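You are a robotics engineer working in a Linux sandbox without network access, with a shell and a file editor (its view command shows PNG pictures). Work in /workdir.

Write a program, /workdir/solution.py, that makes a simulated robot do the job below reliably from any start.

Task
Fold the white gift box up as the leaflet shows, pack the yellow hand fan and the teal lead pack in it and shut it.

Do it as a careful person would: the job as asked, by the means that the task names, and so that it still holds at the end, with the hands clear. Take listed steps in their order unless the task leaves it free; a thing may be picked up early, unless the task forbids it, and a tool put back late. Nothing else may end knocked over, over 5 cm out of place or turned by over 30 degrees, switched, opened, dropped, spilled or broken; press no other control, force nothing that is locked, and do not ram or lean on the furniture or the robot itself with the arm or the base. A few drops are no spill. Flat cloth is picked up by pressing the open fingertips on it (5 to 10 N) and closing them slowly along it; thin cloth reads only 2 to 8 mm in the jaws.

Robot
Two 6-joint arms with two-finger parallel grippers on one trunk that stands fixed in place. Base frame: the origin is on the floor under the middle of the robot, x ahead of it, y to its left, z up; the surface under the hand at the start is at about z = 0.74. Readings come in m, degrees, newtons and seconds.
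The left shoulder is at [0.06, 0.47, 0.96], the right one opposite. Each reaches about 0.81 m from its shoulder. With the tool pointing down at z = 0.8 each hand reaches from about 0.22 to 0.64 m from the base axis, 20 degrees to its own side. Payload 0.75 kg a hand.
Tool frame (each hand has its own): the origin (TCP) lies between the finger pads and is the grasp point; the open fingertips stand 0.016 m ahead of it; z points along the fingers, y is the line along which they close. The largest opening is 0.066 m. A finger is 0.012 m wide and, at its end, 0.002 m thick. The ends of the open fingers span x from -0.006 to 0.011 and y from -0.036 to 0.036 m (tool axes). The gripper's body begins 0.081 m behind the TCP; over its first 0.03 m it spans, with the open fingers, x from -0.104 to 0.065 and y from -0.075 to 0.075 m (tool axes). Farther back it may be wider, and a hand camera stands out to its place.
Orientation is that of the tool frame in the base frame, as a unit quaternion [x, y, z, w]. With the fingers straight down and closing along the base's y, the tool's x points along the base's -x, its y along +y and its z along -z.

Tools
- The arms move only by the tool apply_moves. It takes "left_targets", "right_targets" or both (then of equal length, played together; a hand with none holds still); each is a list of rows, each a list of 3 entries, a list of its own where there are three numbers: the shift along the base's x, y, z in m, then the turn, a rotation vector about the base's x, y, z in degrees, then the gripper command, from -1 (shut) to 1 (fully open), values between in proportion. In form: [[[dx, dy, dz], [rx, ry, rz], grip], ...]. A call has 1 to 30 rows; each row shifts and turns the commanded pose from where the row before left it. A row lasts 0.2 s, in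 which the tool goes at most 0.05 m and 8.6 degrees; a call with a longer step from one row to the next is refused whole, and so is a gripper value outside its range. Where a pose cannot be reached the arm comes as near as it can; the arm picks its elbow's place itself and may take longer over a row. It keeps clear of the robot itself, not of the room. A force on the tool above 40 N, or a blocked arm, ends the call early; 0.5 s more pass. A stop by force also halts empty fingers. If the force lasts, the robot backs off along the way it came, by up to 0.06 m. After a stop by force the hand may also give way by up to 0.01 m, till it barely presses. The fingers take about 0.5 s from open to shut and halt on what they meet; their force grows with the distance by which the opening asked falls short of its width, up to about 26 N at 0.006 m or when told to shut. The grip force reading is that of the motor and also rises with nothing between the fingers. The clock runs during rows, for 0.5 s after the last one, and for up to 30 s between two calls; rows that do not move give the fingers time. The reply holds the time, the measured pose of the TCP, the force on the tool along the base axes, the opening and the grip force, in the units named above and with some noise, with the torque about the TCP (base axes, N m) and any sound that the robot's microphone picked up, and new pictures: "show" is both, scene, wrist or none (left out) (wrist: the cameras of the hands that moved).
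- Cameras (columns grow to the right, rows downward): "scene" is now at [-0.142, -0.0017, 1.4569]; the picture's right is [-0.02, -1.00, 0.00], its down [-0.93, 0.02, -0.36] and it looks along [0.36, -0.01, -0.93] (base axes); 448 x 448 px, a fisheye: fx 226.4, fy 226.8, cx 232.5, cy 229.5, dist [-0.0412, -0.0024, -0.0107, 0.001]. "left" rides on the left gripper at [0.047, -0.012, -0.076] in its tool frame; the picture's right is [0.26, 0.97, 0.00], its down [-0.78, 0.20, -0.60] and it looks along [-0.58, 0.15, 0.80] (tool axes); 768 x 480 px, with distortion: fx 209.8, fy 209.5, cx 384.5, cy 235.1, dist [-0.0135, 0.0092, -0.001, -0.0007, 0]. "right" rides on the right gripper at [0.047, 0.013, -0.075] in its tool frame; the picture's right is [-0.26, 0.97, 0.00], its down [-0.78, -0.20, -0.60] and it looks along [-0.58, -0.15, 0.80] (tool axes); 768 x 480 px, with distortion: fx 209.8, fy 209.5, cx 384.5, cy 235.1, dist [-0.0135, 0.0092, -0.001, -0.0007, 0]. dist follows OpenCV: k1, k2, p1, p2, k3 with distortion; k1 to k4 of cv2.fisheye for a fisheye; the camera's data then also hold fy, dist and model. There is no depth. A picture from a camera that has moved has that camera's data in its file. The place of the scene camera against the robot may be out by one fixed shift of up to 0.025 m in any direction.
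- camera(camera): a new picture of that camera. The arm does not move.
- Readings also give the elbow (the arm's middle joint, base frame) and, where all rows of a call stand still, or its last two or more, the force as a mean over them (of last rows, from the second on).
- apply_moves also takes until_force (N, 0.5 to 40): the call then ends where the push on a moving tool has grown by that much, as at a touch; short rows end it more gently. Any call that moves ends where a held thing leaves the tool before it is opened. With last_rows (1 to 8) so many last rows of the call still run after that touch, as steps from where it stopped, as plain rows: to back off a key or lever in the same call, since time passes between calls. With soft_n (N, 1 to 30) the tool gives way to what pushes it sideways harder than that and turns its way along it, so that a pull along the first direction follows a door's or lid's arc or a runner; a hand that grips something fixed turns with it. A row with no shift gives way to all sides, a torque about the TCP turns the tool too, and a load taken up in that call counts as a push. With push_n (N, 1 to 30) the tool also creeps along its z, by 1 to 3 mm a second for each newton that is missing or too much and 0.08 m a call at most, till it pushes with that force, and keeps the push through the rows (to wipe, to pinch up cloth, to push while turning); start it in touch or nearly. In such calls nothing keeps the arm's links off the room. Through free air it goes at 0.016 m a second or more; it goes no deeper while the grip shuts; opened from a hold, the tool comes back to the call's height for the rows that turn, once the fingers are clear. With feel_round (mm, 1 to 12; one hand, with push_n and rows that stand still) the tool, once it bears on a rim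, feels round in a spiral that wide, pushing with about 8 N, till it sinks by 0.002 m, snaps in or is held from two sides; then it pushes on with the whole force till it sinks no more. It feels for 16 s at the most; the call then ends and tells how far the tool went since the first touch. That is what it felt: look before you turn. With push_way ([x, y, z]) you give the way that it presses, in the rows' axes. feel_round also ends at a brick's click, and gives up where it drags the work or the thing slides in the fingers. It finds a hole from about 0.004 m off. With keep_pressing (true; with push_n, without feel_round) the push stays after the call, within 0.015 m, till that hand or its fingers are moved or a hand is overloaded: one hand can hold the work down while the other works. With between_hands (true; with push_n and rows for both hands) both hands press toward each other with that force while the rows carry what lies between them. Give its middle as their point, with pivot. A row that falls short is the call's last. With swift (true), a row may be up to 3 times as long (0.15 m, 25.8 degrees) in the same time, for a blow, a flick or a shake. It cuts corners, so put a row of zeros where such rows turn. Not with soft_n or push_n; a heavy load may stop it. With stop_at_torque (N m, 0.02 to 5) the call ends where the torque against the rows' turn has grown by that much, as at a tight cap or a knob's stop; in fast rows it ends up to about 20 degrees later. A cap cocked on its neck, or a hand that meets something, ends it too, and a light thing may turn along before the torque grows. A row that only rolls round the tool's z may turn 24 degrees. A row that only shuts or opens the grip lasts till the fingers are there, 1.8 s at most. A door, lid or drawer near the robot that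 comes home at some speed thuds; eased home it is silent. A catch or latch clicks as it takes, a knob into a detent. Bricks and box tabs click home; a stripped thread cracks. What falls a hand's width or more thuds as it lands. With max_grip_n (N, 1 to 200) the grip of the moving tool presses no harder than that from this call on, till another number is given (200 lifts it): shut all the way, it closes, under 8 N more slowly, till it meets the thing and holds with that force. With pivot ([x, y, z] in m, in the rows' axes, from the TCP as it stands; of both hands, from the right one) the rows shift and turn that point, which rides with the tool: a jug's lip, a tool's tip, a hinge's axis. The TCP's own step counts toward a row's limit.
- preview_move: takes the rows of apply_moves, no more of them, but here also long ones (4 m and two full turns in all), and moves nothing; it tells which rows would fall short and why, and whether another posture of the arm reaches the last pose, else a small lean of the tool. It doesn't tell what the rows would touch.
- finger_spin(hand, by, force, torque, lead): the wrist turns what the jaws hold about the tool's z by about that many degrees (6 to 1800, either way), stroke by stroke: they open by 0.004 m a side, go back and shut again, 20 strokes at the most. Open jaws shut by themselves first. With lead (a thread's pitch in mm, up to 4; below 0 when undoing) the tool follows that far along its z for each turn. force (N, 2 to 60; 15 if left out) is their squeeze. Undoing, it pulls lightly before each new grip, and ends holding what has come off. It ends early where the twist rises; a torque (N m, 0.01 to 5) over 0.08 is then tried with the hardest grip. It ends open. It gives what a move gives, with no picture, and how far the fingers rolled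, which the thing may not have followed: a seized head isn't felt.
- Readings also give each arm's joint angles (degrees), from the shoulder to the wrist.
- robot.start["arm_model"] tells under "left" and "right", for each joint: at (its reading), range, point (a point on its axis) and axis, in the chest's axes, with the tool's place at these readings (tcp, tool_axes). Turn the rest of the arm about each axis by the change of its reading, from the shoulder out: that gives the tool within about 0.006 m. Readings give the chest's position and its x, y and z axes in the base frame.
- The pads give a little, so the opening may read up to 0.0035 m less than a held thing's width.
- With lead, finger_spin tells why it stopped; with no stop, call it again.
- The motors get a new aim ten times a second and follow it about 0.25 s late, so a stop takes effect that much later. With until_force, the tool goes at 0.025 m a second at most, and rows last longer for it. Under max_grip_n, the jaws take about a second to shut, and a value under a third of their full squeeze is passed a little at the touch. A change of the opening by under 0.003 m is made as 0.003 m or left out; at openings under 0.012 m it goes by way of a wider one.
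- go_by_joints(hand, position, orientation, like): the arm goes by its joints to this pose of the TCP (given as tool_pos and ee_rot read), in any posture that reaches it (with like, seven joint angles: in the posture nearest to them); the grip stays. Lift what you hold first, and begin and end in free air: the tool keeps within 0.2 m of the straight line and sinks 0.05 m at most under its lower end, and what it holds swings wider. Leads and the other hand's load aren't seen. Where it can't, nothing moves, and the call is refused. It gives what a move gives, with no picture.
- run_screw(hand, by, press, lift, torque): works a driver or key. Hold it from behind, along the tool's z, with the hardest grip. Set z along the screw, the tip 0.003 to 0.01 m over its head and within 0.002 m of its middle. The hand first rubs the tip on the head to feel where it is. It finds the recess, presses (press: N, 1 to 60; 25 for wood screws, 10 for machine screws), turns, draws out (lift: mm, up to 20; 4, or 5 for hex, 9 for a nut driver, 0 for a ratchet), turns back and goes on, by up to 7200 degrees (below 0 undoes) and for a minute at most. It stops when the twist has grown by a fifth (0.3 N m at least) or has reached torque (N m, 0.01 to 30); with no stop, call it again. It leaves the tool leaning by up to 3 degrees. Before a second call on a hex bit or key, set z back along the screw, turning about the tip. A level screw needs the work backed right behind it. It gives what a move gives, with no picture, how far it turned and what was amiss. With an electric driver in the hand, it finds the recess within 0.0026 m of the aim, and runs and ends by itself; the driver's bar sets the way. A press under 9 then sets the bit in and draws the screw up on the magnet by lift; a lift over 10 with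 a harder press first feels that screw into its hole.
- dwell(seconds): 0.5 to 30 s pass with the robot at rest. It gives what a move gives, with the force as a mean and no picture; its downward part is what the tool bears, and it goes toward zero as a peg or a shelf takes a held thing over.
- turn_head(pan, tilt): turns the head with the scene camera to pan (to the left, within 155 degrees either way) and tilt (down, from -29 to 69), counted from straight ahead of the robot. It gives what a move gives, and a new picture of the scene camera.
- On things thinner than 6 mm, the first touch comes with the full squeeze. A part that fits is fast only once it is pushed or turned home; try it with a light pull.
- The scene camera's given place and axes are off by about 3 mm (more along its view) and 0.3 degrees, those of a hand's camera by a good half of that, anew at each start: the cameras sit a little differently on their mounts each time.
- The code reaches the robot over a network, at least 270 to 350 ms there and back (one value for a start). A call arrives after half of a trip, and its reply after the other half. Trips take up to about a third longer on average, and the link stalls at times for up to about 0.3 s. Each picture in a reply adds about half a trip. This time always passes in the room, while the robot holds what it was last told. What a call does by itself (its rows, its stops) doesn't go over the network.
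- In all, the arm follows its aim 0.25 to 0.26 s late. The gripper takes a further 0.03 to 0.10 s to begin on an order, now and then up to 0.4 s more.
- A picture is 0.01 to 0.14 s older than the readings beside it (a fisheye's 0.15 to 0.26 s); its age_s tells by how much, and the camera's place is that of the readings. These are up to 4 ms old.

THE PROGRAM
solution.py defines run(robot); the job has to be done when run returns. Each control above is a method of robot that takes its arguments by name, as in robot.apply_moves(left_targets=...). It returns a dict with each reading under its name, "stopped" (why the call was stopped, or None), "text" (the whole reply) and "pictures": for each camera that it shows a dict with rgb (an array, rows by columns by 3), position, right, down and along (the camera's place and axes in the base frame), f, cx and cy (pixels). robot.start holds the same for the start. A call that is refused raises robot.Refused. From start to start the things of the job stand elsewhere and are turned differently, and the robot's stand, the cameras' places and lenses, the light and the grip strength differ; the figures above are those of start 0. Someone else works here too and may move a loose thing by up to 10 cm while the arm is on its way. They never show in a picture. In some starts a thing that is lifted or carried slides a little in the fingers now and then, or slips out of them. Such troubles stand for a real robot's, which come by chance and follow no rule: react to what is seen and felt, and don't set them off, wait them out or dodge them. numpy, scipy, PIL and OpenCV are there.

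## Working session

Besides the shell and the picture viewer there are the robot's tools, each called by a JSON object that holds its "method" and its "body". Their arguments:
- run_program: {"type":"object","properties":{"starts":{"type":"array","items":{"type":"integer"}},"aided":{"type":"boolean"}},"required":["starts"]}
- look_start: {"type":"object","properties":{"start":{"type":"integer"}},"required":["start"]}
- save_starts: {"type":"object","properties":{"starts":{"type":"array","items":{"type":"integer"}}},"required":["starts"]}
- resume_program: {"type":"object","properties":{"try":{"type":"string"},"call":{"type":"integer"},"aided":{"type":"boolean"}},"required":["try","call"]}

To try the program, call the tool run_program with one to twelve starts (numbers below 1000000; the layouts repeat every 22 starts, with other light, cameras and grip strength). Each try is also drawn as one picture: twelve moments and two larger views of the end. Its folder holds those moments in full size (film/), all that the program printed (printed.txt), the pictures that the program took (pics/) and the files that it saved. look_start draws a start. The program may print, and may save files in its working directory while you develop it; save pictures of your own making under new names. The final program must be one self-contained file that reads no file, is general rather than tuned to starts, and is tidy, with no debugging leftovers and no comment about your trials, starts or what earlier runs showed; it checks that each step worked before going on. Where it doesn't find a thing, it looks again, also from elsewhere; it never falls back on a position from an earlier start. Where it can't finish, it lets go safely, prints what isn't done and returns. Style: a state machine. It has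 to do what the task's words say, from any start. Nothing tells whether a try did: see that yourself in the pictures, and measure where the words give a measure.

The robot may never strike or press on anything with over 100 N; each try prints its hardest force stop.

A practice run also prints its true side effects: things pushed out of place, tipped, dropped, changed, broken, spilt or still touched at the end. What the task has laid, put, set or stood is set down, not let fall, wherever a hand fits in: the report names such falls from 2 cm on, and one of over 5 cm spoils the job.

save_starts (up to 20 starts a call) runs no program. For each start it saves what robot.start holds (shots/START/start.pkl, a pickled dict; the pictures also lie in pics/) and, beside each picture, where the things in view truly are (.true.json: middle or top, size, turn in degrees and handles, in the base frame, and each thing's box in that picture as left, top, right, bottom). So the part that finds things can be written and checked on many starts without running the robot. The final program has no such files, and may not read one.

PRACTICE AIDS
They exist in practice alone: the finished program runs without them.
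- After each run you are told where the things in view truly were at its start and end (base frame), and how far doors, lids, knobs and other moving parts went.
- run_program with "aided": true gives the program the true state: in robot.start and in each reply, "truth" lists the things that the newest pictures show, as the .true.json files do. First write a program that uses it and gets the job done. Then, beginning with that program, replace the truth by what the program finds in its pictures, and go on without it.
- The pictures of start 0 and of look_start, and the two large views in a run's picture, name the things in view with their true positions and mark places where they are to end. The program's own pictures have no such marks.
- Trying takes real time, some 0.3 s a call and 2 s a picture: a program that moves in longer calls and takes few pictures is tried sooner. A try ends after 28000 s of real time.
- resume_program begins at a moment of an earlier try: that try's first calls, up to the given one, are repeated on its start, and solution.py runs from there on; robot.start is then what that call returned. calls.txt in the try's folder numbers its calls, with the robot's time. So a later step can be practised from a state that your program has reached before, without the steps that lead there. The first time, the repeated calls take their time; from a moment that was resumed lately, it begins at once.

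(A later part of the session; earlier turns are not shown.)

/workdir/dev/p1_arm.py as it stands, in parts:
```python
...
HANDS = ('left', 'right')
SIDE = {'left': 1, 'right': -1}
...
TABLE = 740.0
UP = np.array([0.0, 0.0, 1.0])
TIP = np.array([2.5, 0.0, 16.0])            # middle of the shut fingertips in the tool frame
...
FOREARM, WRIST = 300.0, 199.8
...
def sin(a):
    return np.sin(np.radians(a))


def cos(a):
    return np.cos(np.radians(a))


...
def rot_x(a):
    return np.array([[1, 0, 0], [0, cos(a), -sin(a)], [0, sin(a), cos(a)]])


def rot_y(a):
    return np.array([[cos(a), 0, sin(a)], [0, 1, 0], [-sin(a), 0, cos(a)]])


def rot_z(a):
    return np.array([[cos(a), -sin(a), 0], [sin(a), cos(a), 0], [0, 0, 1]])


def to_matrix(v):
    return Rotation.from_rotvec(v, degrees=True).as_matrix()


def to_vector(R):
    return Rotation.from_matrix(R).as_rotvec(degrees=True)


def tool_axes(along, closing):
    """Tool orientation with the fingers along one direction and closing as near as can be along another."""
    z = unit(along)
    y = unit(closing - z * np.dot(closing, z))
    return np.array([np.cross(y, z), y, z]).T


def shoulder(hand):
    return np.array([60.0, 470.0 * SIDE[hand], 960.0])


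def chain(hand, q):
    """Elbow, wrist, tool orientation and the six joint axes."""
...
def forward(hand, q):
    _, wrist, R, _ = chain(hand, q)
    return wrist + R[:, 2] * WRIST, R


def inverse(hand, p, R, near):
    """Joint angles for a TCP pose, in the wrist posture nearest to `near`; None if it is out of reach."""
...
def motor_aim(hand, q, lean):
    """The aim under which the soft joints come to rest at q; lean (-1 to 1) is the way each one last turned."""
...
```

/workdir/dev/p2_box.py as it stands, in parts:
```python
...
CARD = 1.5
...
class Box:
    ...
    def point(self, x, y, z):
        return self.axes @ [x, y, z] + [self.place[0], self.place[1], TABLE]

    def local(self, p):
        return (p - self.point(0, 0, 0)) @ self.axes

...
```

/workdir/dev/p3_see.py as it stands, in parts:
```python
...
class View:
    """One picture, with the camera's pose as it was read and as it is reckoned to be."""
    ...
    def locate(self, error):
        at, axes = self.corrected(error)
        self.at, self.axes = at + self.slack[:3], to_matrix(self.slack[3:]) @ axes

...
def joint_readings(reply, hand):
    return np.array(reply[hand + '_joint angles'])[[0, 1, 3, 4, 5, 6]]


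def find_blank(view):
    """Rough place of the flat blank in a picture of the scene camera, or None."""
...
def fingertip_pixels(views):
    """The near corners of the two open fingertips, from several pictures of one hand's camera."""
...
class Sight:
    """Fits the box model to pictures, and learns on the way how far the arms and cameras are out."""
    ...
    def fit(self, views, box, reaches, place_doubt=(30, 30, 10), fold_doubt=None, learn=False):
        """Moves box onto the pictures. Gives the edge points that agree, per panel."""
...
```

```bash
cd /workdir; cat > dev/p4_move.py <<'E'
# ---------------------------------------------------------------- moving

class Trouble(Exception):
    """A step did not go as it should."""


class Pose:
    """Middle of the fingertips, tool axes, opening of the jaws, and the force that the tips are to exert."""

    def __init__(self, tip, axes, gap=0.0, force=(0, 0, 0)):
        self.tip, self.axes, self.gap, self.force = np.array(tip, float), axes, gap, np.array(force, float)

    def but(self, by=(0, 0, 0), **changes):
        pose = Pose(**{**vars(self), **changes})
        pose.tip = pose.tip + by
        return pose

    def toward(self, goal, share):
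        turn = to_matrix(to_vector(goal.axes @ self.axes.T) * share)
        return Pose(self.tip + (goal.tip - self.tip) * share, turn @ self.axes,
                    self.gap + (goal.gap - self.gap) * share, self.force + (goal.force - self.force) * share)

    def joints(self, hand, near):
        return inverse(hand, self.tip - self.axes @ TIP, self.axes, near)


def levers(hand, q):
    """Torque about each joint (N m) for each newton at the fingertips."""
    elbow, wrist, R, axes = chain(hand, q)
    tip = wrist + R @ (TIP + [0, 0, WRIST])
    return np.cross(axes, tip - np.array([shoulder(hand)] * 2 + [elbow] + [wrist] * 3)) / 1000


class Arms:
    """Moves the fingertips to true poses, allowing for the soft joints and the errors of their readings."""

    STIFFNESS = np.radians([43, 265, 227, 10, 37, 10])      # N m a degree
    FRICTION = np.array([0.1, 4.6, 1.3, 0.04, 0.15, 0.04])  # N m

    def __init__(self, robot):
        self.robot, self.reply, self.sight = robot, robot.start, Sight()
        self.aim, self.goal, self.lean = {}, {}, {}
        self.trim = {hand: np.zeros(6) for hand in HANDS}
        for hand in HANDS:
            self.take_over(hand, self.gap(hand))

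    def call(self, control, **arguments):
        reply = getattr(self.robot, control)(**arguments)
        self.reply = {**self.reply, 'pictures': {}, **reply}
        return self.reply

    def read_pose(self, hand):
        return np.array(self.reply[hand + '_tool_pos']) * 1000, Rotation.from_quat(self.reply[hand + '_ee_rot']).as_matrix()

    def offsets(self, hand):
        return self.sight.error[hand][:6]

    def joints(self, hand):
        q = joint_readings(self.reply, hand)
        exact = inverse(hand, *self.read_pose(hand), q)
        return (q if exact is None or np.abs(exact - q).max() > 2 else exact) + self.offsets(hand)

    def gap(self, hand):
        return self.reply[hand + '_width'] * 1000

    def pose(self, hand):
        p, R = forward(hand, self.joints(hand))
        return Pose(p + R @ TIP, R, self.gap(hand))

    def felt(self, hand):
        """The force that the fingertips exert, from how far the joints have given way."""
        q = self.joints(hand) - self.offsets(hand)
        aim = inverse(hand, *self.aim[hand], q)
        torque = (aim - self.trim[hand] - motor_aim(hand, q, self.lean[hand])) * self.STIFFNESS
        return np.linalg.lstsq(levers(hand, q) / self.FRICTION[:, None], torque / self.FRICTION, rcond=None)[0]

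    def take_over(self, hand, gap):
        self.aim[hand], self.goal[hand], self.lean[hand] = self.read_pose(hand), self.pose(hand).but(gap=gap), np.zeros(6)

    def jump(self, hand, pose):
        """Goes to a pose in free air by the joints."""
        q = pose.joints(hand, [60, 20, 90, 0, 60, 60])
        p, R = forward(hand, q - self.offsets(hand))
        self.call('go_by_joints', hand=hand, position=(p / 1000).tolist(), orientation=Rotation.from_matrix(R).as_quat().tolist())
        self.take_over(hand, self.goal[hand].gap)
        self.aim[hand] = (p, R)

    def _row(self, hand, pose, q):
        """The row that takes the aim on to pose, and the joints there."""
        after = pose.joints(hand, q)
        if after is None:
            raise Trouble(f'the {hand} hand cannot reach {pose.tip.round()}')
        self.lean[hand] = np.clip(self.lean[hand] + (after - q) / 0.04, -1, 1)
        aim = motor_aim(hand, after - self.offsets(hand), self.lean[hand]) + self.trim[hand]
        p, R = forward(hand, aim + levers(hand, after) @ pose.force / self.STIFFNESS)
        shift, turn = p - self.aim[hand][0], to_vector(R @ self.aim[hand][1].T)
        share = min(1, 49 / (np.linalg.norm(shift) + 1e-9), 8.5 / (np.linalg.norm(turn) + 1e-9))
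        self.aim[hand] = (self.aim[hand][0] + shift * share, to_matrix(turn * share) @ self.aim[hand][1])
        return [(shift * share / 1000).tolist(), (turn * share).tolist(), float(np.clip(pose.gap / 33 - 1, -1, 1))], after

    def move(self, paths, step=30, turn=7, rest=0, show='none', **options):
        """Takes each hand in paths through its poses, by at most step mm and turn degrees in 0.2 s."""
        paths = {hand: path if isinstance(path, list) else [path] for hand, path in paths.items()}
        rows = {hand: [] for hand in paths}
        q = {hand: self.goal[hand].joints(hand, self.joints(hand)) for hand in paths}
        for i in range(max(map(len, paths.values()))):
            legs = {hand: (self.goal[hand], path[min(i, len(path) - 1)]) for hand, path in paths.items()}
            count = 1 + int(max(max(np.linalg.norm(b.tip - a.tip) / step, np.linalg.norm(b.force - a.force) / 4,
                                    np.linalg.norm(to_vector(b.axes @ a.axes.T)) / turn) for a, b in legs.values()) - 1e-6)
            for hand, (a, b) in legs.items():
                for k in range(1, count + 1):
                    row, q[hand] = self._row(hand, a.toward(b, k / count), q[hand])
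                    rows[hand].append(row)
                self.goal[hand] = b
        for hand in paths:
            rows[hand] += [[[0, 0, 0], [0, 0, 0], rows[hand][-1][2]]] * rest
        total = len(rows[hand])
        for first in range(0, total, 30):
            targets = {hand + '_targets': rows[hand][first:first + 30] for hand in paths}
            self.call('apply_moves', show=show if first + 30 >= total else 'none', **targets, **options)
            if self.reply['stopped'] or 'out of reach' in self.reply['text']:
                for hand in paths:
                    self.take_over(hand, self.goal[hand].gap)
                return False
        return True

    def settle(self, *hands):
        """In free air: learns what the joints fall short by, and makes up for it from now on."""
        for hand in hands:
            q = self.joints(hand)
            self.trim[hand] = self.trim[hand] + 0.7 * (self.goal[hand].joints(hand, q) - q)

    def view(self, camera):
        if camera not in self.reply['pictures']:
            self.call('camera', camera=camera)
        view = View(camera, self.reply)
        view.locate(self.sight.error[camera])
        return view


E
cat > dev/dbg.py <<'E'
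import pickle,time,traceback
np.set_printoptions(precision=1,suppress=True,linewidth=200)
def short(n): return n if ' ' not in n else ''.join(w[0] for w in n.split())
TN={'back wall':'back','front wall':'front','lid':'lid','tuck flap':'flap'}
for _h in HANDS:
    for a,b in(('front ear','front ear'),('back ear','back ear'),('lid wing','wing'),('outer wall','outer'),('wall top','top'),('inner wall','inner')): TN[_h+' '+a]=_h+' '+b
class Dbg(Arms):
    def __init__(s,robot):
        s.log=[]; s.tag=''; s.quiet=False; s.tf={}; s.tb=None; s.last=None; s.tt={}
        Arms.__init__(s,robot); s.t0=time.time(); s.truth(robot.start)
    def truth(s,r):
        for t in r.get('truth') or []:
            n=t['name'].replace('white gift box','').strip(); s.tt[n]=t
            if 'now' in t: s.tf[TN.get(n,n)]=t['now']
            if n=='': s.tb=(round(t['centre'][0]*1000),round(t['centre'][1]*1000),t['yaw']+90,t.get('tilt'))
    def tstr(s): return '%s %s'%(s.tb,' '.join('%s=%.0f'%(short(n),v) for n,v in sorted(s.tf.items()) if abs(v)>0.6))
    def call(s,control,**a):
        r=Arms.call(s,control,**a); s.truth(r)
        s.log.append(dict(tag=s.tag,control=control,r=r,goal={h:vars(g) for h,g in s.goal.items()},error=dict(s.sight.error),tf=dict(s.tf),tb=s.tb))
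        snd=[l for l in r['text'].split('\n') if 'sound' in l or 'click' in l or 'hear' in l or 'reach' in l]
        if snd or r['stopped']: print('  !!',r['stopped'],snd)
        return r
    def move(s,paths,tag=None,**k):
        if tag is not None: s.tag=tag
        ok=Arms.move(s,paths,**k)
        if not s.quiet:
            for h in paths:
                p=s.pose(h); b=getattr(s,'box',None); B=b.axes if b else np.eye(3)
                print('#%d'%len(s.log),s.tag,h[0],'t',s.reply['time_s'],'p',b.local(p.tip) if b else p.tip,'e',(p.tip-s.goal[h].tip)@B,'felt',s.felt(h)@B,'F',np.round(np.array(s.reply[h+'_ft_force'])@B).astype(int),'w%.1f'%p.gap)
        if s.tb and s.tstr()!=s.last: s.last=s.tstr(); print('      T',s.tag,s.last)
        return ok
    def done(s):
        pickle.dump(s.log,open('log.pkl','wb')); print('real',time.time()-s.t0)
def run(robot):
    m=Dbg(robot)
    try: body(m)
    except Exception: print(traceback.format_exc())
    finally: m.done()
E
cat > dev/x0.py <<'E'
def down(hand,lean_in=0,lean_out=0,spin=0):
    s=SIDE[hand]
    return rot_x(-s*lean_in)@rot_y(-lean_out)@rot_z(-s*spin)@tool_axes(-UP,np.array([0,1.,0]))
def survey(m):
    for h in HANDS: m.jump(h,Pose([330,SIDE[h]*330,960],down(h,0,0,45),66))
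    m.call('turn_head',pan=0,tilt=62)
    sv=m.view('scene'); box=find_blank(sv); V=[sv]; m.quiet=True
    y0=np.clip(box.place[1],-60,60)
    for x,y,z,a,b,c in((330,200,900,0,0,80),(420,130,880,35,20,40),(380,130,860,10,-10,0),(310,130,850,30,0,50)):
        m.move({h:Pose([x,y0+SIDE[h]*y,z],down(h,a,b,c),66) for h in HANDS},rest=1,show='wrist')
        V+=[m.view(h) for h in HANDS]
    for h in HANDS: vs=[v for v in V if v.name==h]; m.sight.fingertips[h]=(vs[0],fingertip_pixels(vs))
    n=m.sight.fit(V,box,(40,30,20,12,6,3,3),learn=True)
    for h in HANDS: m.goal[h]=m.pose(h).but(gap=66)
    print('box',box.place,sum(n.values()),m.sight.error); m.quiet=False; m.box=box
    return box
def relook(m,hands=HANDS,folds=None):
    V=[m.view(h) for h in hands]
    n=m.sight.fit(V,m.box,(20,10,5,3),place_doubt=(10,10,4),fold_doubt=folds)
    print('  relook',m.box.place,sum(n.values()),[v.slack for v in V])
def hold(m,h,x,y,N=12):
    b=m.box; p=b.point(x,y,CARD); d=(p-shoulder(h))*[1,1,0]; r=np.linalg.norm(d); d=d/r
    tilt=np.clip((r-470)/3.5,10,40)
    R=tool_axes(d*sin(tilt)-UP*cos(tilt),b.axes[:,1])
    P=Pose(p,R,0)
    m.move({h:[m.goal[h].but(gap=0,tip=m.goal[h].tip*[1,1,0]+[0,0,850]),P.but([0,0,100]),P.but([0,0,8])]},tag='hold')
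    m.settle(h)
    m.move({h:[P,P.but(force=[0,0,-N])]},step=4)
E
cat > dev/x1.py <<'E'
def foldtest(m,h,hinge,out,L,angs,tilt=0,N=3,deep=12):
    b=m.box; out=np.array(out,float); o=b.axes@out; H=b.point(*hinge,0)
    R=tool_axes(-o*sin(tilt)-UP*cos(tilt),o*np.sign(o[1]+o[0]*SIDE[h]*0.9))
    A=lambda a,r,f=0:Pose(H+o*(r*cos(a)+1.5*sin(a))+UP*r*sin(a),R,0,f*(-o*cos(a)-UP*sin(a)))
    P=A(0,L+4)
    m.move({h:[m.goal[h].but(gap=0,tip=m.goal[h].tip*[1,1,0]+[0,0,860]),P.but([0,0,110]),P.but([0,0,10])]},tag='app'); m.settle(h)
    m.move({h:P.but([0,0,4])},step=3); m.settle(h)
    m.move({h:[P,P.but(force=[0,0,-6])]},step=2,tag='land',show='wrist')
    z=m.pose(h).tip[2]-TABLE; H=H+UP*z
    m.move({h:[A(0,L+1,N).but(force=-o*N-UP*6)]},step=2,tag='preload')
    m.move({h:[A(0,L+1,N)]},step=2,tag='unload')
    for a in(1,2,4,8,16): m.move({h:[A(a,L+1,N)]},step=1,tag='rise%d'%a,show='wrist' if a==8 else 'none')
    m.move({h:[A(a,L+1,N*(30-a)/14) for a in(20,25,30)]},step=4,tag='up')
    m.move({h:[A(30,L+10),A(5,L+10)]},step=4,tag='off',rest=3)
    return A
def body(m):
    b=survey(m)
    k=int(abs(m.tb[0])+abs(m.tb[1]))
    hold(m,'right',0,-30)
    if m.tb[0]==312:
        A=foldtest(m,'left',(-88,116),(0,1,0),48,())
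    elif m.tb[0]==318:
        A=foldtest(m,'left',(0,198),(0,1,0),73.5,())
    else:
        A=foldtest(m,'left',(-53.5,90),(-1,0,0),75,())
E
./mk p1_arm.py p2_box.py p3_see.py p4_move.py dbg.py x0.py x1.py
```

```text
(no output)
```

```bash
cd /workdir; python3 - <<'E'
s=open('dev/x1.py').read()
s=s.replace("A=foldtest(m,'left',(-88,116),(0,1,0),48,())","A=foldtest(m,'left',(88,116),(0,1,0),48,())")
s=s.replace("A=foldtest(m,'left',(-53.5,90),(-1,0,0),75,())","A=foldtest(m,'left',(190,110),(0,1,0),65.5,(),N=2)")
open('dev/x1.py','w').write(s)
E
./mk p1_arm.py p2_box.py p3_see.py p4_move.py dbg.py x0.py x1.py
```

```text
(no output)
```

{"method": "run_program", "body": {"starts": [2,12,18], "aided": true}}

```text
start 2: the program ran to its end; ended at 48 s after 21 calls; force stops 0; side effects: gift box is still touched; picture: runs/012_start2/film.png
truly, at the start (base frame, m): white gift box middle [0.312, 0.018, 0.741], turned -86.0 degrees; yellow hand fan middle [0.448, 0.446, 0.774], turned -15.0 degrees; white gift box inside top [0.316, 0.018, 0.742], turned -86.0 degrees; teal lead pack middle [0.44, -0.285, 0.751], turned -155.0 degrees; white gift box left back ear middle [0.393, 0.163, 0.741], turned to 0.0 degrees (shut 90.0, open 0.0); white gift box left lid wing middle [0.484, 0.167, 0.741], turned to 0.0 degrees (shut 90.0, open 0.0); white gift box left inner wall middle [0.298, 0.253, 0.741], turned to 0.0 degrees (shut 90.0, open 0.0); white gift box right outer wall middle [0.322, -0.138, 0.741], turned to -0.0 degrees (shut 90.0, open 0.0); white gift box right back ear middle [0.41, -0.116, 0.741], turned to 0.0 degrees (shut 90.0, open 0.0); white gift box left wall top middle [0.3, 0.214, 0.741], turned to 0.0 degrees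 (shut 90.0, open 0.0); white gift box back wall middle [0.403, 0.024, 0.741], turned to -0.0 degrees (shut 90.0, open 0.0); white gift box right wall top middle [0.324, -0.177, 0.741], turned to 0.0 degrees (shut 90.0, open 0.0); white gift box left outer wall middle [0.303, 0.174, 0.741], turned to -0.0 degrees (shut 90.0, open 0.0); white gift box right front ear middle [0.232, -0.127, 0.741], turned to -0.0 degrees (shut 90.0, open 0.0); white gift box front wall middle [0.222, 0.013, 0.741], turned to -0.0 degrees (shut 90.0, open 0.0); white gift box right inner wall middle [0.327, -0.216, 0.741], turned to 0.0 degrees (shut 90.0, open 0.0)
truly, at the end (base frame, m): white gift box middle [0.313, 0.018, 0.741], turned -87.0 degrees; yellow hand fan middle [0.448, 0.446, 0.774], turned -15.0 degrees; white gift box inside top [0.317, 0.018, 0.742], turned -87.0 degrees; teal lead pack middle [0.44, -0.285, 0.751], turned -155.0 degrees; white gift box left back ear middle [0.393, 0.162, 0.742], turned to 3.1 degrees (shut 90.0, open 0.0); white gift box left outer wall middle [0.303, 0.174, 0.741], turned to 0.0 degrees (shut 90.0, open 0.0); white gift box left wall top middle [0.301, 0.213, 0.741], turned to -0.0 degrees (shut 90.0, open 0.0); white gift box left lid wing middle [0.485, 0.167, 0.741], turned to -0.0 degrees (shut 90.0, open 0.0); white gift box back wall middle [0.403, 0.023, 0.741], turned to 0.0 degrees (shut 90.0, open 0.0); white gift box front wall middle [0.222, 0.012, 0.741], turned to 0.0 degrees (shut 90.0, open 0.0); white gift box left inner wall middle [0.299, 0.252, 0.741], turned to -0.0 degrees (shut 90.0, open 0.0); white gift box right outer wall middle [0.322, -0.138, 0.741], turned to 0.0 degrees (shut 90.0, open 0.0); white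 gift box right front ear middle [0.232, -0.127, 0.741], turned to 0.0 degrees (shut 90.0, open 0.0); white gift box right wall top middle [0.324, -0.178, 0.741], turned to -0.0 degrees (shut 90.0, open 0.0); white gift box lid middle [0.493, 0.028, 0.741], turned to -0.0 degrees (shut 90.0, open 0.0); white gift box left front ear middle [0.215, 0.152, 0.741], turned to 0.0 degrees (shut 90.0, open 0.0)
truly, parts that move: white gift box left back ear turns from 90 (shut) to 0 (open) degrees: 0 at the start, 0 to 12.8 on the way, 3.1 at the end; white gift box left lid wing turns from 90 (shut) to 0 (open) degrees: 0 at the start, 0 to 0 on the way, -0 at the end; white gift box left inner wall turns from 90 (shut) to 0 (open) degrees: 0 at the start, 0 to 0 on the way, -0 at the end; white gift box right outer wall turns from 90 (shut) to 0 (open) degrees: -0 at the start, -0 to -0 on the way, 0 at the end; white gift box right back ear turns from 90 (shut) to 0 (open) degrees: 0 at the start, 0 to 0 on the way, 0 at the end; white gift box left wall top turns from 90 (shut) to 0 (open) degrees: 0 at the start, 0 to 0 on the way, -0 at the end; white gift box back wall turns from 90 (shut) to 0 (open) degrees: -0 at the start, -0 to -0 on the way, 0 at the end; white gift box right wall top turns from 90 (shut) to 0 (open) degrees: 0 at the start, 0 to 0 on the way, -0 at the end
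      T  (312, 18, 4.0, 0) 
box [316.4  15.8   3.2] 1765 {'left': array([ 0.3,  0.2, -0.2, -0.1, -1.4, -0.5,  0.5, -1.2, -3. , -0.2,  0.2, -0. ]), 'scene': array([  2.1,  -9.4, -10.3,  -0. ,  -0. ,  -0.2]), 'right': array([ 0.1,  0.6, -0.6, -2.1,  0.8, -1. , -3. , -1.2,  0.9, -0. ,  0. ,  0.1])}
#8 hold r t 23.3 p [ -0.6 -29.    9.8] e [-0.6  1.   0.3] felt [-0.1 -0.5 -1.8] F [2 2 3] w0.0
#9 hold r t 25.2 p [ -0.3 -32.    2.5] e [-0.3 -2.   1. ] felt [-0.3 -0.1 -6.6] F [-1 -2 16] w0.0
#10 app l t 28.9 p [ 88.3 167.   11.4] e [ 0.3 -1.   1.4] felt [-0.5  0.6  2.1] F [ 2 -1  3] w0.0
#11 app l t 30.2 p [ 86.2 170.4   2.6] e [-1.8  2.4 -1.4] felt [ 0.8 -0.9  0.8] F [-2  1  3] w0.0
#12 land l t 31.9 p [ 87.9 168.1  -0.8] e [-0.1  0.1 -0.8] felt [-0.6  0.5 -2.9] F [ 1  0 15] w0.0
#13 preload l t 33.4 p [ 87.1 165.9  -0.6] e [-0.9  0.9  0.2] felt [-0.4 -2.5 -4. ] F [-6 20 13] w0.0
#14 unload l t 34.7 p [ 87.1 165.8  -0.5] e [-0.9  0.8  0.3] felt [ 0.2 -3.  -1.6] F [-7 20  7] w0.0
#15 rise1 l t 35.7 p [ 87.2 165.7  -0.6] e [-0.8  0.6 -0.7] felt [-0.  -2.8 -1.3] F [ 1 14 -5] w0.0
      T rise1 (312, 18, 3.0, 0) 
#16 rise2 l t 36.9 p [ 87.3 165.5  -0.2] e [-0.7  0.4 -1.1] felt [-0.1 -2.7 -1.6] F [ 1 13 -2] w0.0
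      T rise2 (313, 18, 3.0, 0) 
#17 rise4 l t 38.1 p [ 87.4 165.2   0.2] e [-0.6  0.3 -2.4] felt [-0.4 -2.4 -1.2] F [ 3 11 -1] w0.0
      T rise4 (313, 18, 3.0, 0) lbe=1
#18 rise8 l t 39.8 p [ 87.4 165.3   2.1] e [-0.6  0.5 -3.9] felt [-0.4 -2.5 -2.5] F [ 2 13 -5] w0.0
      T rise8 (313, 18, 3.0, 0) lbe=3
#19 rise16 l t 42.3 p [ 87.6 163.8  10.3] e [-0.4  0.3 -2.4] felt [-0.4 -2.4 -2.1] F [ 0 12 -4] w0.0
      T rise16 (313, 18, 3.0, 0) lbe=13
#20 up l t 44.1 p [ 88.2 158.   23.9] e [ 0.2 -1.2  0.3] felt [-0.3  0.5  0.2] F [-1  2 -5] w0.0
      T up (313, 18, 3.0, 0) lbe=3
#21 off l t 47.6 p [ 89.5 172.1   5. ] e [ 1.5 -1.8  0.8] felt [-1.1  1.   2.4] F [ 0 -1  3] w0.0
real 45.14987015724182

start 12: the program ran to its end; ended at 50 s after 21 calls; force stops 0; side effects: gift box is still touched; gb fan is still touched; picture: runs/012_start12/film.png
truly, at the start (base frame, m): white gift box middle [0.318, 0.058, 0.741], turned -96.0 degrees; yellow hand fan middle [0.437, 0.383, 0.774], turned 13.0 degrees; white gift box inside top [0.322, 0.057, 0.742], turned -96.0 degrees; teal lead pack middle [0.57, -0.195, 0.751], turned 61.0 degrees; white gift box left outer wall middle [0.333, 0.213, 0.741], turned to -0.0 degrees (shut 90.0, open 0.0); white gift box left wall top middle [0.337, 0.253, 0.741], turned to 0.0 degrees (shut 90.0, open 0.0); white gift box left inner wall middle [0.341, 0.292, 0.741], turned to 0.0 degrees (shut 90.0, open 0.0); white gift box left back ear middle [0.421, 0.188, 0.741], turned to 0.0 degrees (shut 90.0, open 0.0); white gift box left front ear middle [0.243, 0.206, 0.741], turned to -0.0 degrees (shut 90.0, open 0.0); white gift box left lid wing middle [0.511, 0.178, 0.741], turned to 0.0 degrees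 (shut 90.0, open 0.0); white gift box back wall middle [0.409, 0.049, 0.741], turned to -0.0 degrees (shut 90.0, open 0.0); white gift box front wall middle [0.228, 0.067, 0.741], turned to -0.0 degrees (shut 90.0, open 0.0); white gift box lid middle [0.498, 0.04, 0.741], turned to -0.0 degrees (shut 90.0, open 0.0); white gift box tuck flap middle [0.584, 0.031, 0.741], turned to -0.0 degrees (shut 90.0, open 0.0); white gift box right back ear middle [0.393, -0.09, 0.741], turned to 0.0 degrees (shut 90.0, open 0.0); white gift box right outer wall middle [0.302, -0.097, 0.741], turned to -0.0 degrees (shut 90.0, open 0.0)
truly, at the end (base frame, m): white gift box middle [0.318, 0.058, 0.741], turned -96.0 degrees; yellow hand fan middle [0.449, 0.388, 0.778], turned 6.0 degrees; white gift box inside top [0.322, 0.057, 0.742], turned -96.0 degrees; teal lead pack middle [0.57, -0.195, 0.751], turned 61.0 degrees; white gift box left inner wall middle [0.341, 0.292, 0.741], turned to -0.0 degrees (shut 90.0, open 0.0); white gift box left wall top middle [0.337, 0.253, 0.741], turned to -0.0 degrees (shut 90.0, open 0.0); white gift box back wall middle [0.409, 0.049, 0.741], turned to 0.0 degrees (shut 90.0, open 0.0); white gift box front wall middle [0.228, 0.067, 0.741], turned to 0.0 degrees (shut 90.0, open 0.0); white gift box right outer wall middle [0.302, -0.097, 0.741], turned to 0.0 degrees (shut 90.0, open 0.0); white gift box left outer wall middle [0.333, 0.213, 0.741], turned to 0.0 degrees (shut 90.0, open 0.0); white gift box right front ear middle [0.215, -0.072, 0.741], turned to 0.0 degrees (shut 90.0, open 0.0); white gift box right wall top middle [0.298, -0.137, 0.741], turned to -0.0 degrees (shut 90.0, open 0.0); white gift box left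 front ear middle [0.243, 0.206, 0.741], turned to 0.0 degrees (shut 90.0, open 0.0); white gift box left back ear middle [0.421, 0.188, 0.741], turned to 0.0 degrees (shut 90.0, open 0.0); white gift box lid middle [0.498, 0.04, 0.741], turned to -0.0 degrees (shut 90.0, open 0.0); white gift box right inner wall middle [0.295, -0.176, 0.741], turned to -0.0 degrees (shut 90.0, open 0.0)
truly, parts that move: white gift box left outer wall turns from 90 (shut) to 0 (open) degrees: -0 at the start, -0 to -0 on the way, 0 at the end; white gift box left wall top turns from 90 (shut) to 0 (open) degrees: 0 at the start, 0 to 0 on the way, -0 at the end; white gift box left inner wall turns from 90 (shut) to 0 (open) degrees: 0 at the start, 0 to 0 on the way, -0 at the end; white gift box left back ear turns from 90 (shut) to 0 (open) degrees: 0 at the start, 0 to 0 on the way, 0 at the end; white gift box left front ear turns from 90 (shut) to 0 (open) degrees: -0 at the start, -0 to -0 on the way, 0 at the end; white gift box left lid wing turns from 90 (shut) to 0 (open) degrees: 0 at the start, 0 to 0 on the way, 0 at the end; white gift box back wall turns from 90 (shut) to 0 (open) degrees: -0 at the start, -0 to -0 on the way, 0 at the end; white gift box front wall turns from 90 (shut) to 0 (open) degrees: -0 at the start, -0 to -0 on the way, 0 at the end
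      T  (318, 58, -6.0, 0) 
box [326.6  64.7  -4.7] 1640 {'left': array([ 0.1,  0.2, -0.1, -3.4,  0.1,  3.6, -3.4,  1.1,  1.7,  0. ,  0.1,  1.1]), 'scene': array([ 15.1,  -9.6, -10.4,  -0.2,   0.1,   0.5]), 'right': array([ 0.2,  0.1, -0.4,  2.6, -4.3,  0. , -0.7,  0.4, -1.1,  0.1, -0.1, -0. ])}
#8 hold r t 23.4 p [ -2.2 -30.6   9.4] e [-2.2 -0.6 -0.1] felt [ 0.2 -0.4  1.7] F [-3 -6  3] w0.0
#9 hold r t 25.3 p [  0.6 -30.8   3.2] e [ 0.6 -0.8  1.7] felt [  0.5   1.4 -15.3] F [-1  1 16] w0.0
#10 app l t 28.7 p [  3.5 272.5  14.1] e [ 3.5 -3.   4.1] felt [  1.5  -0.3 -11.5] F [ 0 -5  9] w0.0
#11 app l t 30.0 p [  1.9 273.2   7.1] e [ 1.9 -2.3  3.1] felt [-0.1  0.5  2.6] F [-3 -3 19] w0.0
#12 land l t 31.6 p [  3.4 272.9   6.6] e [ 3.4 -2.6  6.6] felt [-0.7  0.6  0.1] F [-4 -4 35] w0.0
#13 preload l t 33.5 p [ -3.1 265.3   7.3] e [-3.1 -7.2  0.7] felt [ 0.  -0.7  7.3] F [-3  2  1] w0.0
#14 unload l t 34.7 p [ -1.8 263.7   7.7] e [-1.8 -8.8  1.1] felt [-0.2 -0.3  3.8] F [-3  2 -1] w0.0
#15 rise1 l t 36.0 p [ -1.4 263.6   7.9] e [-1.4 -8.9 -0. ] felt [-1.1  0.1  8. ] F [-1  1 -2] w0.0
#16 rise2 l t 37.2 p [ -1.3 263.7   8. ] e [-1.3 -8.8 -1.2] felt [-1.1  0.   9.2] F [-1  1 -2] w0.0
#17 rise4 l t 38.6 p [ -3.2 263.9   8.5] e [-3.2 -8.6 -3.3] felt [-0.9  0.1  6.9] F [-2  0 -4] w0.0
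#18 rise8 l t 40.7 p [ -3.8 264.1  11.3] e [-3.8 -7.9 -5.7] felt [-1.3  0.2  9.9] F [ 1 -1 -6] w0.0
#19 rise16 l t 44.0 p [ -4.8 262.1  21.1] e [-4.8 -8.  -6. ] felt [-1.4  0.4 15.6] F [ 1 -1 -5] w0.0
#20 up l t 46.0 p [ -3.8 265.7  36.8] e [-3.8  2.4 -7. ] felt [-1.   0.4 11.7] F [ 0  0 -6] w0.0
#21 off l t 49.8 p [ -4.9 283.6   9. ] e [-4.9  2.3 -4.9] felt [-0.1 -0.   9. ] F [-3 -1  6] w0.0
real 45.316877603530884

start 18: the program ran to its end; ended at 48 s after 21 calls; force stops 0; side effects: gift box is still touched; picture: runs/012_start18/film.png
truly, at the start (base frame, m): white gift box middle [0.287, -0.013, 0.741], turned -96.0 degrees; yellow hand fan middle [0.45, 0.432, 0.774], turned -149.0 degrees; white gift box inside top [0.291, -0.013, 0.742], turned -96.0 degrees; teal lead pack middle [0.424, -0.341, 0.751], turned 107.0 degrees; white gift box left back ear middle [0.392, 0.116, 0.741], turned to 0.0 degrees (shut 90.0, open 0.0); white gift box left wall top middle [0.31, 0.182, 0.741], turned to 0.0 degrees (shut 90.0, open 0.0); white gift box left inner wall middle [0.314, 0.221, 0.741], turned to 0.0 degrees (shut 90.0, open 0.0); white gift box left outer wall middle [0.305, 0.142, 0.741], turned to -0.0 degrees (shut 90.0, open 0.0); white gift box left lid wing middle [0.483, 0.104, 0.741], turned to 0.0 degrees (shut 90.0, open 0.0); white gift box left front ear middle [0.215, 0.136, 0.741], turned to -0.0 degrees (shut 90.0, open 0.0); white gift box right back ear middle [0.36, -0.162, 0.741], turned to 0.0 degrees (shut 90.0, open 0.0); white gift box right outer wall middle [0.27, -0.168, 0.741], turned to -0.0 degrees (shut 90.0, open 0.0); white gift box back wall middle [0.378, -0.023, 0.741], turned to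 -0.0 degrees (shut 90.0, open 0.0); white gift box right wall top middle [0.265, -0.207, 0.741], turned to 0.0 degrees (shut 90.0, open 0.0); white gift box right inner wall middle [0.261, -0.246, 0.741], turned to 0.0 degrees (shut 90.0, open 0.0); white gift box right lid wing middle [0.452, -0.171, 0.741], turned to 0.0 degrees (shut 90.0, open 0.0)
truly, at the end (base frame, m): white gift box middle [0.288, -0.014, 0.741], turned -97.0 degrees; yellow hand fan middle [0.45, 0.432, 0.774], turned -149.0 degrees; white gift box inside top [0.292, -0.014, 0.742], turned -97.0 degrees; teal lead pack middle [0.424, -0.341, 0.751], turned 107.0 degrees; white gift box left lid wing middle [0.485, 0.101, 0.742], turned to 1.7 degrees (shut 90.0, open 0.0); white gift box back wall middle [0.378, -0.025, 0.741], turned to 0.0 degrees (shut 90.0, open 0.0); white gift box front wall middle [0.198, -0.002, 0.741], turned to 0.1 degrees (shut 90.0, open 0.0); white gift box left back ear middle [0.394, 0.114, 0.741], turned to 0.0 degrees (shut 90.0, open 0.0); white gift box right outer wall middle [0.269, -0.168, 0.741], turned to 0.1 degrees (shut 90.0, open 0.0); white gift box right back ear middle [0.359, -0.163, 0.741], turned to 0.0 degrees (shut 90.0, open 0.0); white gift box right front ear middle [0.182, -0.141, 0.741], turned to 0.0 degrees (shut 90.0, open 0.0); white gift box right wall top middle [0.264, -0.208, 0.741], turned to -0.0 degrees (shut 90.0, open 0.0); white gift box lid middle [0.467, -0.036, 0.741], turned to -0.0 degrees (shut 90.0, open 0.0); white gift box left wall top middle [0.312, 0.181, 0.741], turned to -0.0 degrees (shut 90.0, open 0.0); white gift box left outer wall middle [0.307, 0.141, 0.741], turned to 0.0 degrees (shut 90.0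, open 0.0); white gift box left inner wall middle [0.317, 0.22, 0.741], turned to -0.0 degrees (shut 90.0, open 0.0)
truly, parts that move: white gift box left back ear turns from 90 (shut) to 0 (open) degrees: 0 at the start, 0 to 0 on the way, 0 at the end; white gift box left wall top turns from 90 (shut) to 0 (open) degrees: 0 at the start, 0 to 0 on the way, -0 at the end; white gift box left inner wall turns from 90 (shut) to 0 (open) degrees: 0 at the start, 0 to 0 on the way, -0 at the end; white gift box left outer wall turns from 90 (shut) to 0 (open) degrees: -0 at the start, -0 to -0 on the way, 0 at the end; white gift box left lid wing turns from 90 (shut) to 0 (open) degrees: 0 at the start, 0 to 11.5 on the way, 1.7 at the end; white gift box left front ear turns from 90 (shut) to 0 (open) degrees: -0 at the start, -0 to -0 on the way, 0 at the end; white gift box right back ear turns from 90 (shut) to 0 (open) degrees: 0 at the start, 0 to 0 on the way, 0 at the end; white gift box right outer wall turns from 90 (shut) to 0 (open) degrees: -0 at the start, -0 to 0.1 on the way, 0.1 at the end
      T  (287, -13, -6.0, 0) 
box [290.4 -16.3  -6.3] 1599 {'left': array([-0.2,  0.8, -1.4,  0.8,  1.1,  5.6, -0.9, -1.9,  0.2,  0.1, -0.2,  0. ]), 'scene': array([  2.4, -12.3,  -8.5,  -0.1,   0.1,   0. ]), 'right': array([ 0.7,  0.3, -0.2, -2.7, -0.4, -0.2,  0.8, -0.5, -1.9,  0.2,  0.1,  0. ])}
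#8 hold r t 22.8 p [ -0.4 -30.5  12.4] e [-0.4 -0.5  2.9] felt [ 0.9  2.1 -4.6] F [0 2 2] w0.0
#9 hold r t 24.6 p [  0.6 -30.4   3.1] e [ 0.6 -0.4  1.6] felt [-0.7 -1.3 -5.1] F [-1 -3 22] w0.0
#10 app l t 27.8 p [191.4 180.2   9.8] e [ 1.4  0.7 -0.2] felt [ 0.8 -0.6 -6.2] F [ 1 -1  4] w0.0
#11 app l t 29.0 p [190.7 180.8   3.5] e [ 0.7  1.3 -0.5] felt [ 0.3 -0.3 -1.8] F [ 3 -1  3] w0.0
#12 land l t 30.6 p [189.1 180.9  -2.1] e [-0.9  1.4 -2.1] felt [-1.6  0.9  4.3] F [ 5 -2 11] w0.0
#13 preload l t 32.0 p [188.7 179.5  -2.2] e [-1.3  3.  -0.1] felt [-0.4 -1.9  2.9] F [-10  16  10] w0.0
#14 unload l t 33.2 p [188.7 179.3  -2.2] e [-1.3  2.8 -0.1] felt [ 0.1 -2.2  6.1] F [-4 14  8] w0.0
      T unload (287, -13, -7.0, 0) 
#15 rise1 l t 34.4 p [189.4 178.4  -1.4] e [-0.6  1.9 -0.4] felt [-0.1 -2.   4.2] F [ 0  9 -4] w0.0
      T rise1 (288, -13, -7.0, 0) 
#16 rise2 l t 35.6 p [189.3 178.2  -1.1] e [-0.7  1.7 -1.3] felt [-0.3 -1.9  4.4] F [ 1  9 -4] w0.0
      T rise2 (288, -13, -7.0, 0) lw=1
#17 rise4 l t 37.0 p [190.4 176.4   5.3] e [ 0.4 -0.1  2.8] felt [-0.6 -1.6  4.1] F [12  3 -4] w0.0
      T rise4 (288, -13, -7.0, 0) lw=6
#18 rise8 l t 38.8 p [190.9 175.   11.6] e [ 0.9 -1.   4.4] felt [-0.6 -1.5  2.6] F [ 8  5 -4] w0.0
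      T rise8 (288, -14, -7.0, 0) lw=12
#19 rise16 l t 41.8 p [181.  157.2  20.1] e [ -9.  -17.2   3.9] felt [-1.4  1.1  9.6] F [ 0  0 -4] w0.0
      T rise16 (288, -14, -7.0, 0) lw=2
#20 up l t 43.8 p [187.5 165.   34.7] e [-2.5 -3.4  3.5] felt [-0.5  0.7  6.3] F [ 0 -1 -4] w0.0
#21 off l t 47.6 p [188.3 182.8   4.7] e [-1.7 -2.5  0.2] felt [-2.7  1.8 12.7] F [ 2 -2  2] w0.0
real 45.4570734500885
```

```bash
cd /workdir; cat > dev/x1.py <<'E'
def foldtest(m,h,hinge,out,L,angs,N=4,first=45,gap=66):
    b=m.box; out=np.array(out,float); o=b.axes@out; H=b.point(*hinge,0)
    def A(a,r,f=0,tilt=10,dz=0):
        R=tool_axes(-o*sin(tilt)-UP*cos(tilt),o*np.sign(o[1]+o[0]*SIDE[h]*0.9)); side=R[:,1]*np.sign(R[:,1]@o)
        return Pose(H+o*r*cos(a)+UP*(r*sin(a)+dz)-side*gap/2,R,gap,f*(-o*cos(a)-UP*sin(a)))
    P=A(0,L+4)
    m.move({h:[m.goal[h].but(gap=gap,tip=m.goal[h].tip*[1,1,0]+[0,0,860]),P.but([0,0,110]),P.but([0,0,10])]},tag='app'); m.settle(h)
    m.move({h:[P,P.but(force=[0,0,-6])]},step=3,tag='land',show='wrist')
    H=H+UP*(m.pose(h).tip[2]-P.tip[2])
    m.move({h:[A(0,L).but(force=-o*N-UP*4)]},step=2,tag='preload')
    for a in(4,10,20,30,first): m.move({h:[A(a,L,N)]},step=2,tag='rise%d'%a,show='wrist' if a==first else 'none')
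    m.move({h:[A(first,L,0),A(first,L+25,0)]},step=6,tag='release',rest=2)
    last=m.tf[m.which]
    m.move({h:[A(first,L+25,0)]},tag='wait',rest=15)
    m.move({h:[A(last,L+15,0,25,-8).but(tip=np.maximum(A(last,L+15,0,25,-8).tip,[-999,-999,TABLE+17])),A(last,L,0,25,-min(10,L*sin(last)-3))]},step=6,tag='under')
    m.quiet=True
    for a in angs:
        B=lambda c:A(c,L,0,max(25-max(c-45,0)*0.5,0),-10)
        m.move({h:[B(c) for c in np.arange(last,a,10)[1:]]+[B(a)]},step=8,tag='to%d'%a,rest=1)
        last=max(a-60,20)
        m.move({h:[B(c) for c in np.arange(a,last,-10)[1:]]+[B(last)]},step=8,tag='back',rest=2)
    m.move({h:[m.goal[h]]},tag='wait',rest=25)
    m.move({h:[m.goal[h].but([0,0,60])]},tag='wait',rest=25,show='both')
def body(m):
    b=survey(m)
    hold(m,'right',0,-30)
    if m.tb[0]==312:
        m.which='left back ear'; foldtest(m,'left',(88,116),(0,1,0),48,(60,75,90,105,120,135))
    elif m.tb[0]==287:
        m.which='left outer'; foldtest(m,'left',(0,118.2),(0,1,0),153.3,(60,75,90,105,120))
    else:
        m.which='left wing'; foldtest(m,'left',(190,110),(0,1,0),65.5,(60,75,90,105,120,135))
E
./mk p1_arm.py p2_box.py p3_see.py p4_move.py dbg.py x0.py x1.py
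```

```text
(no output)
```

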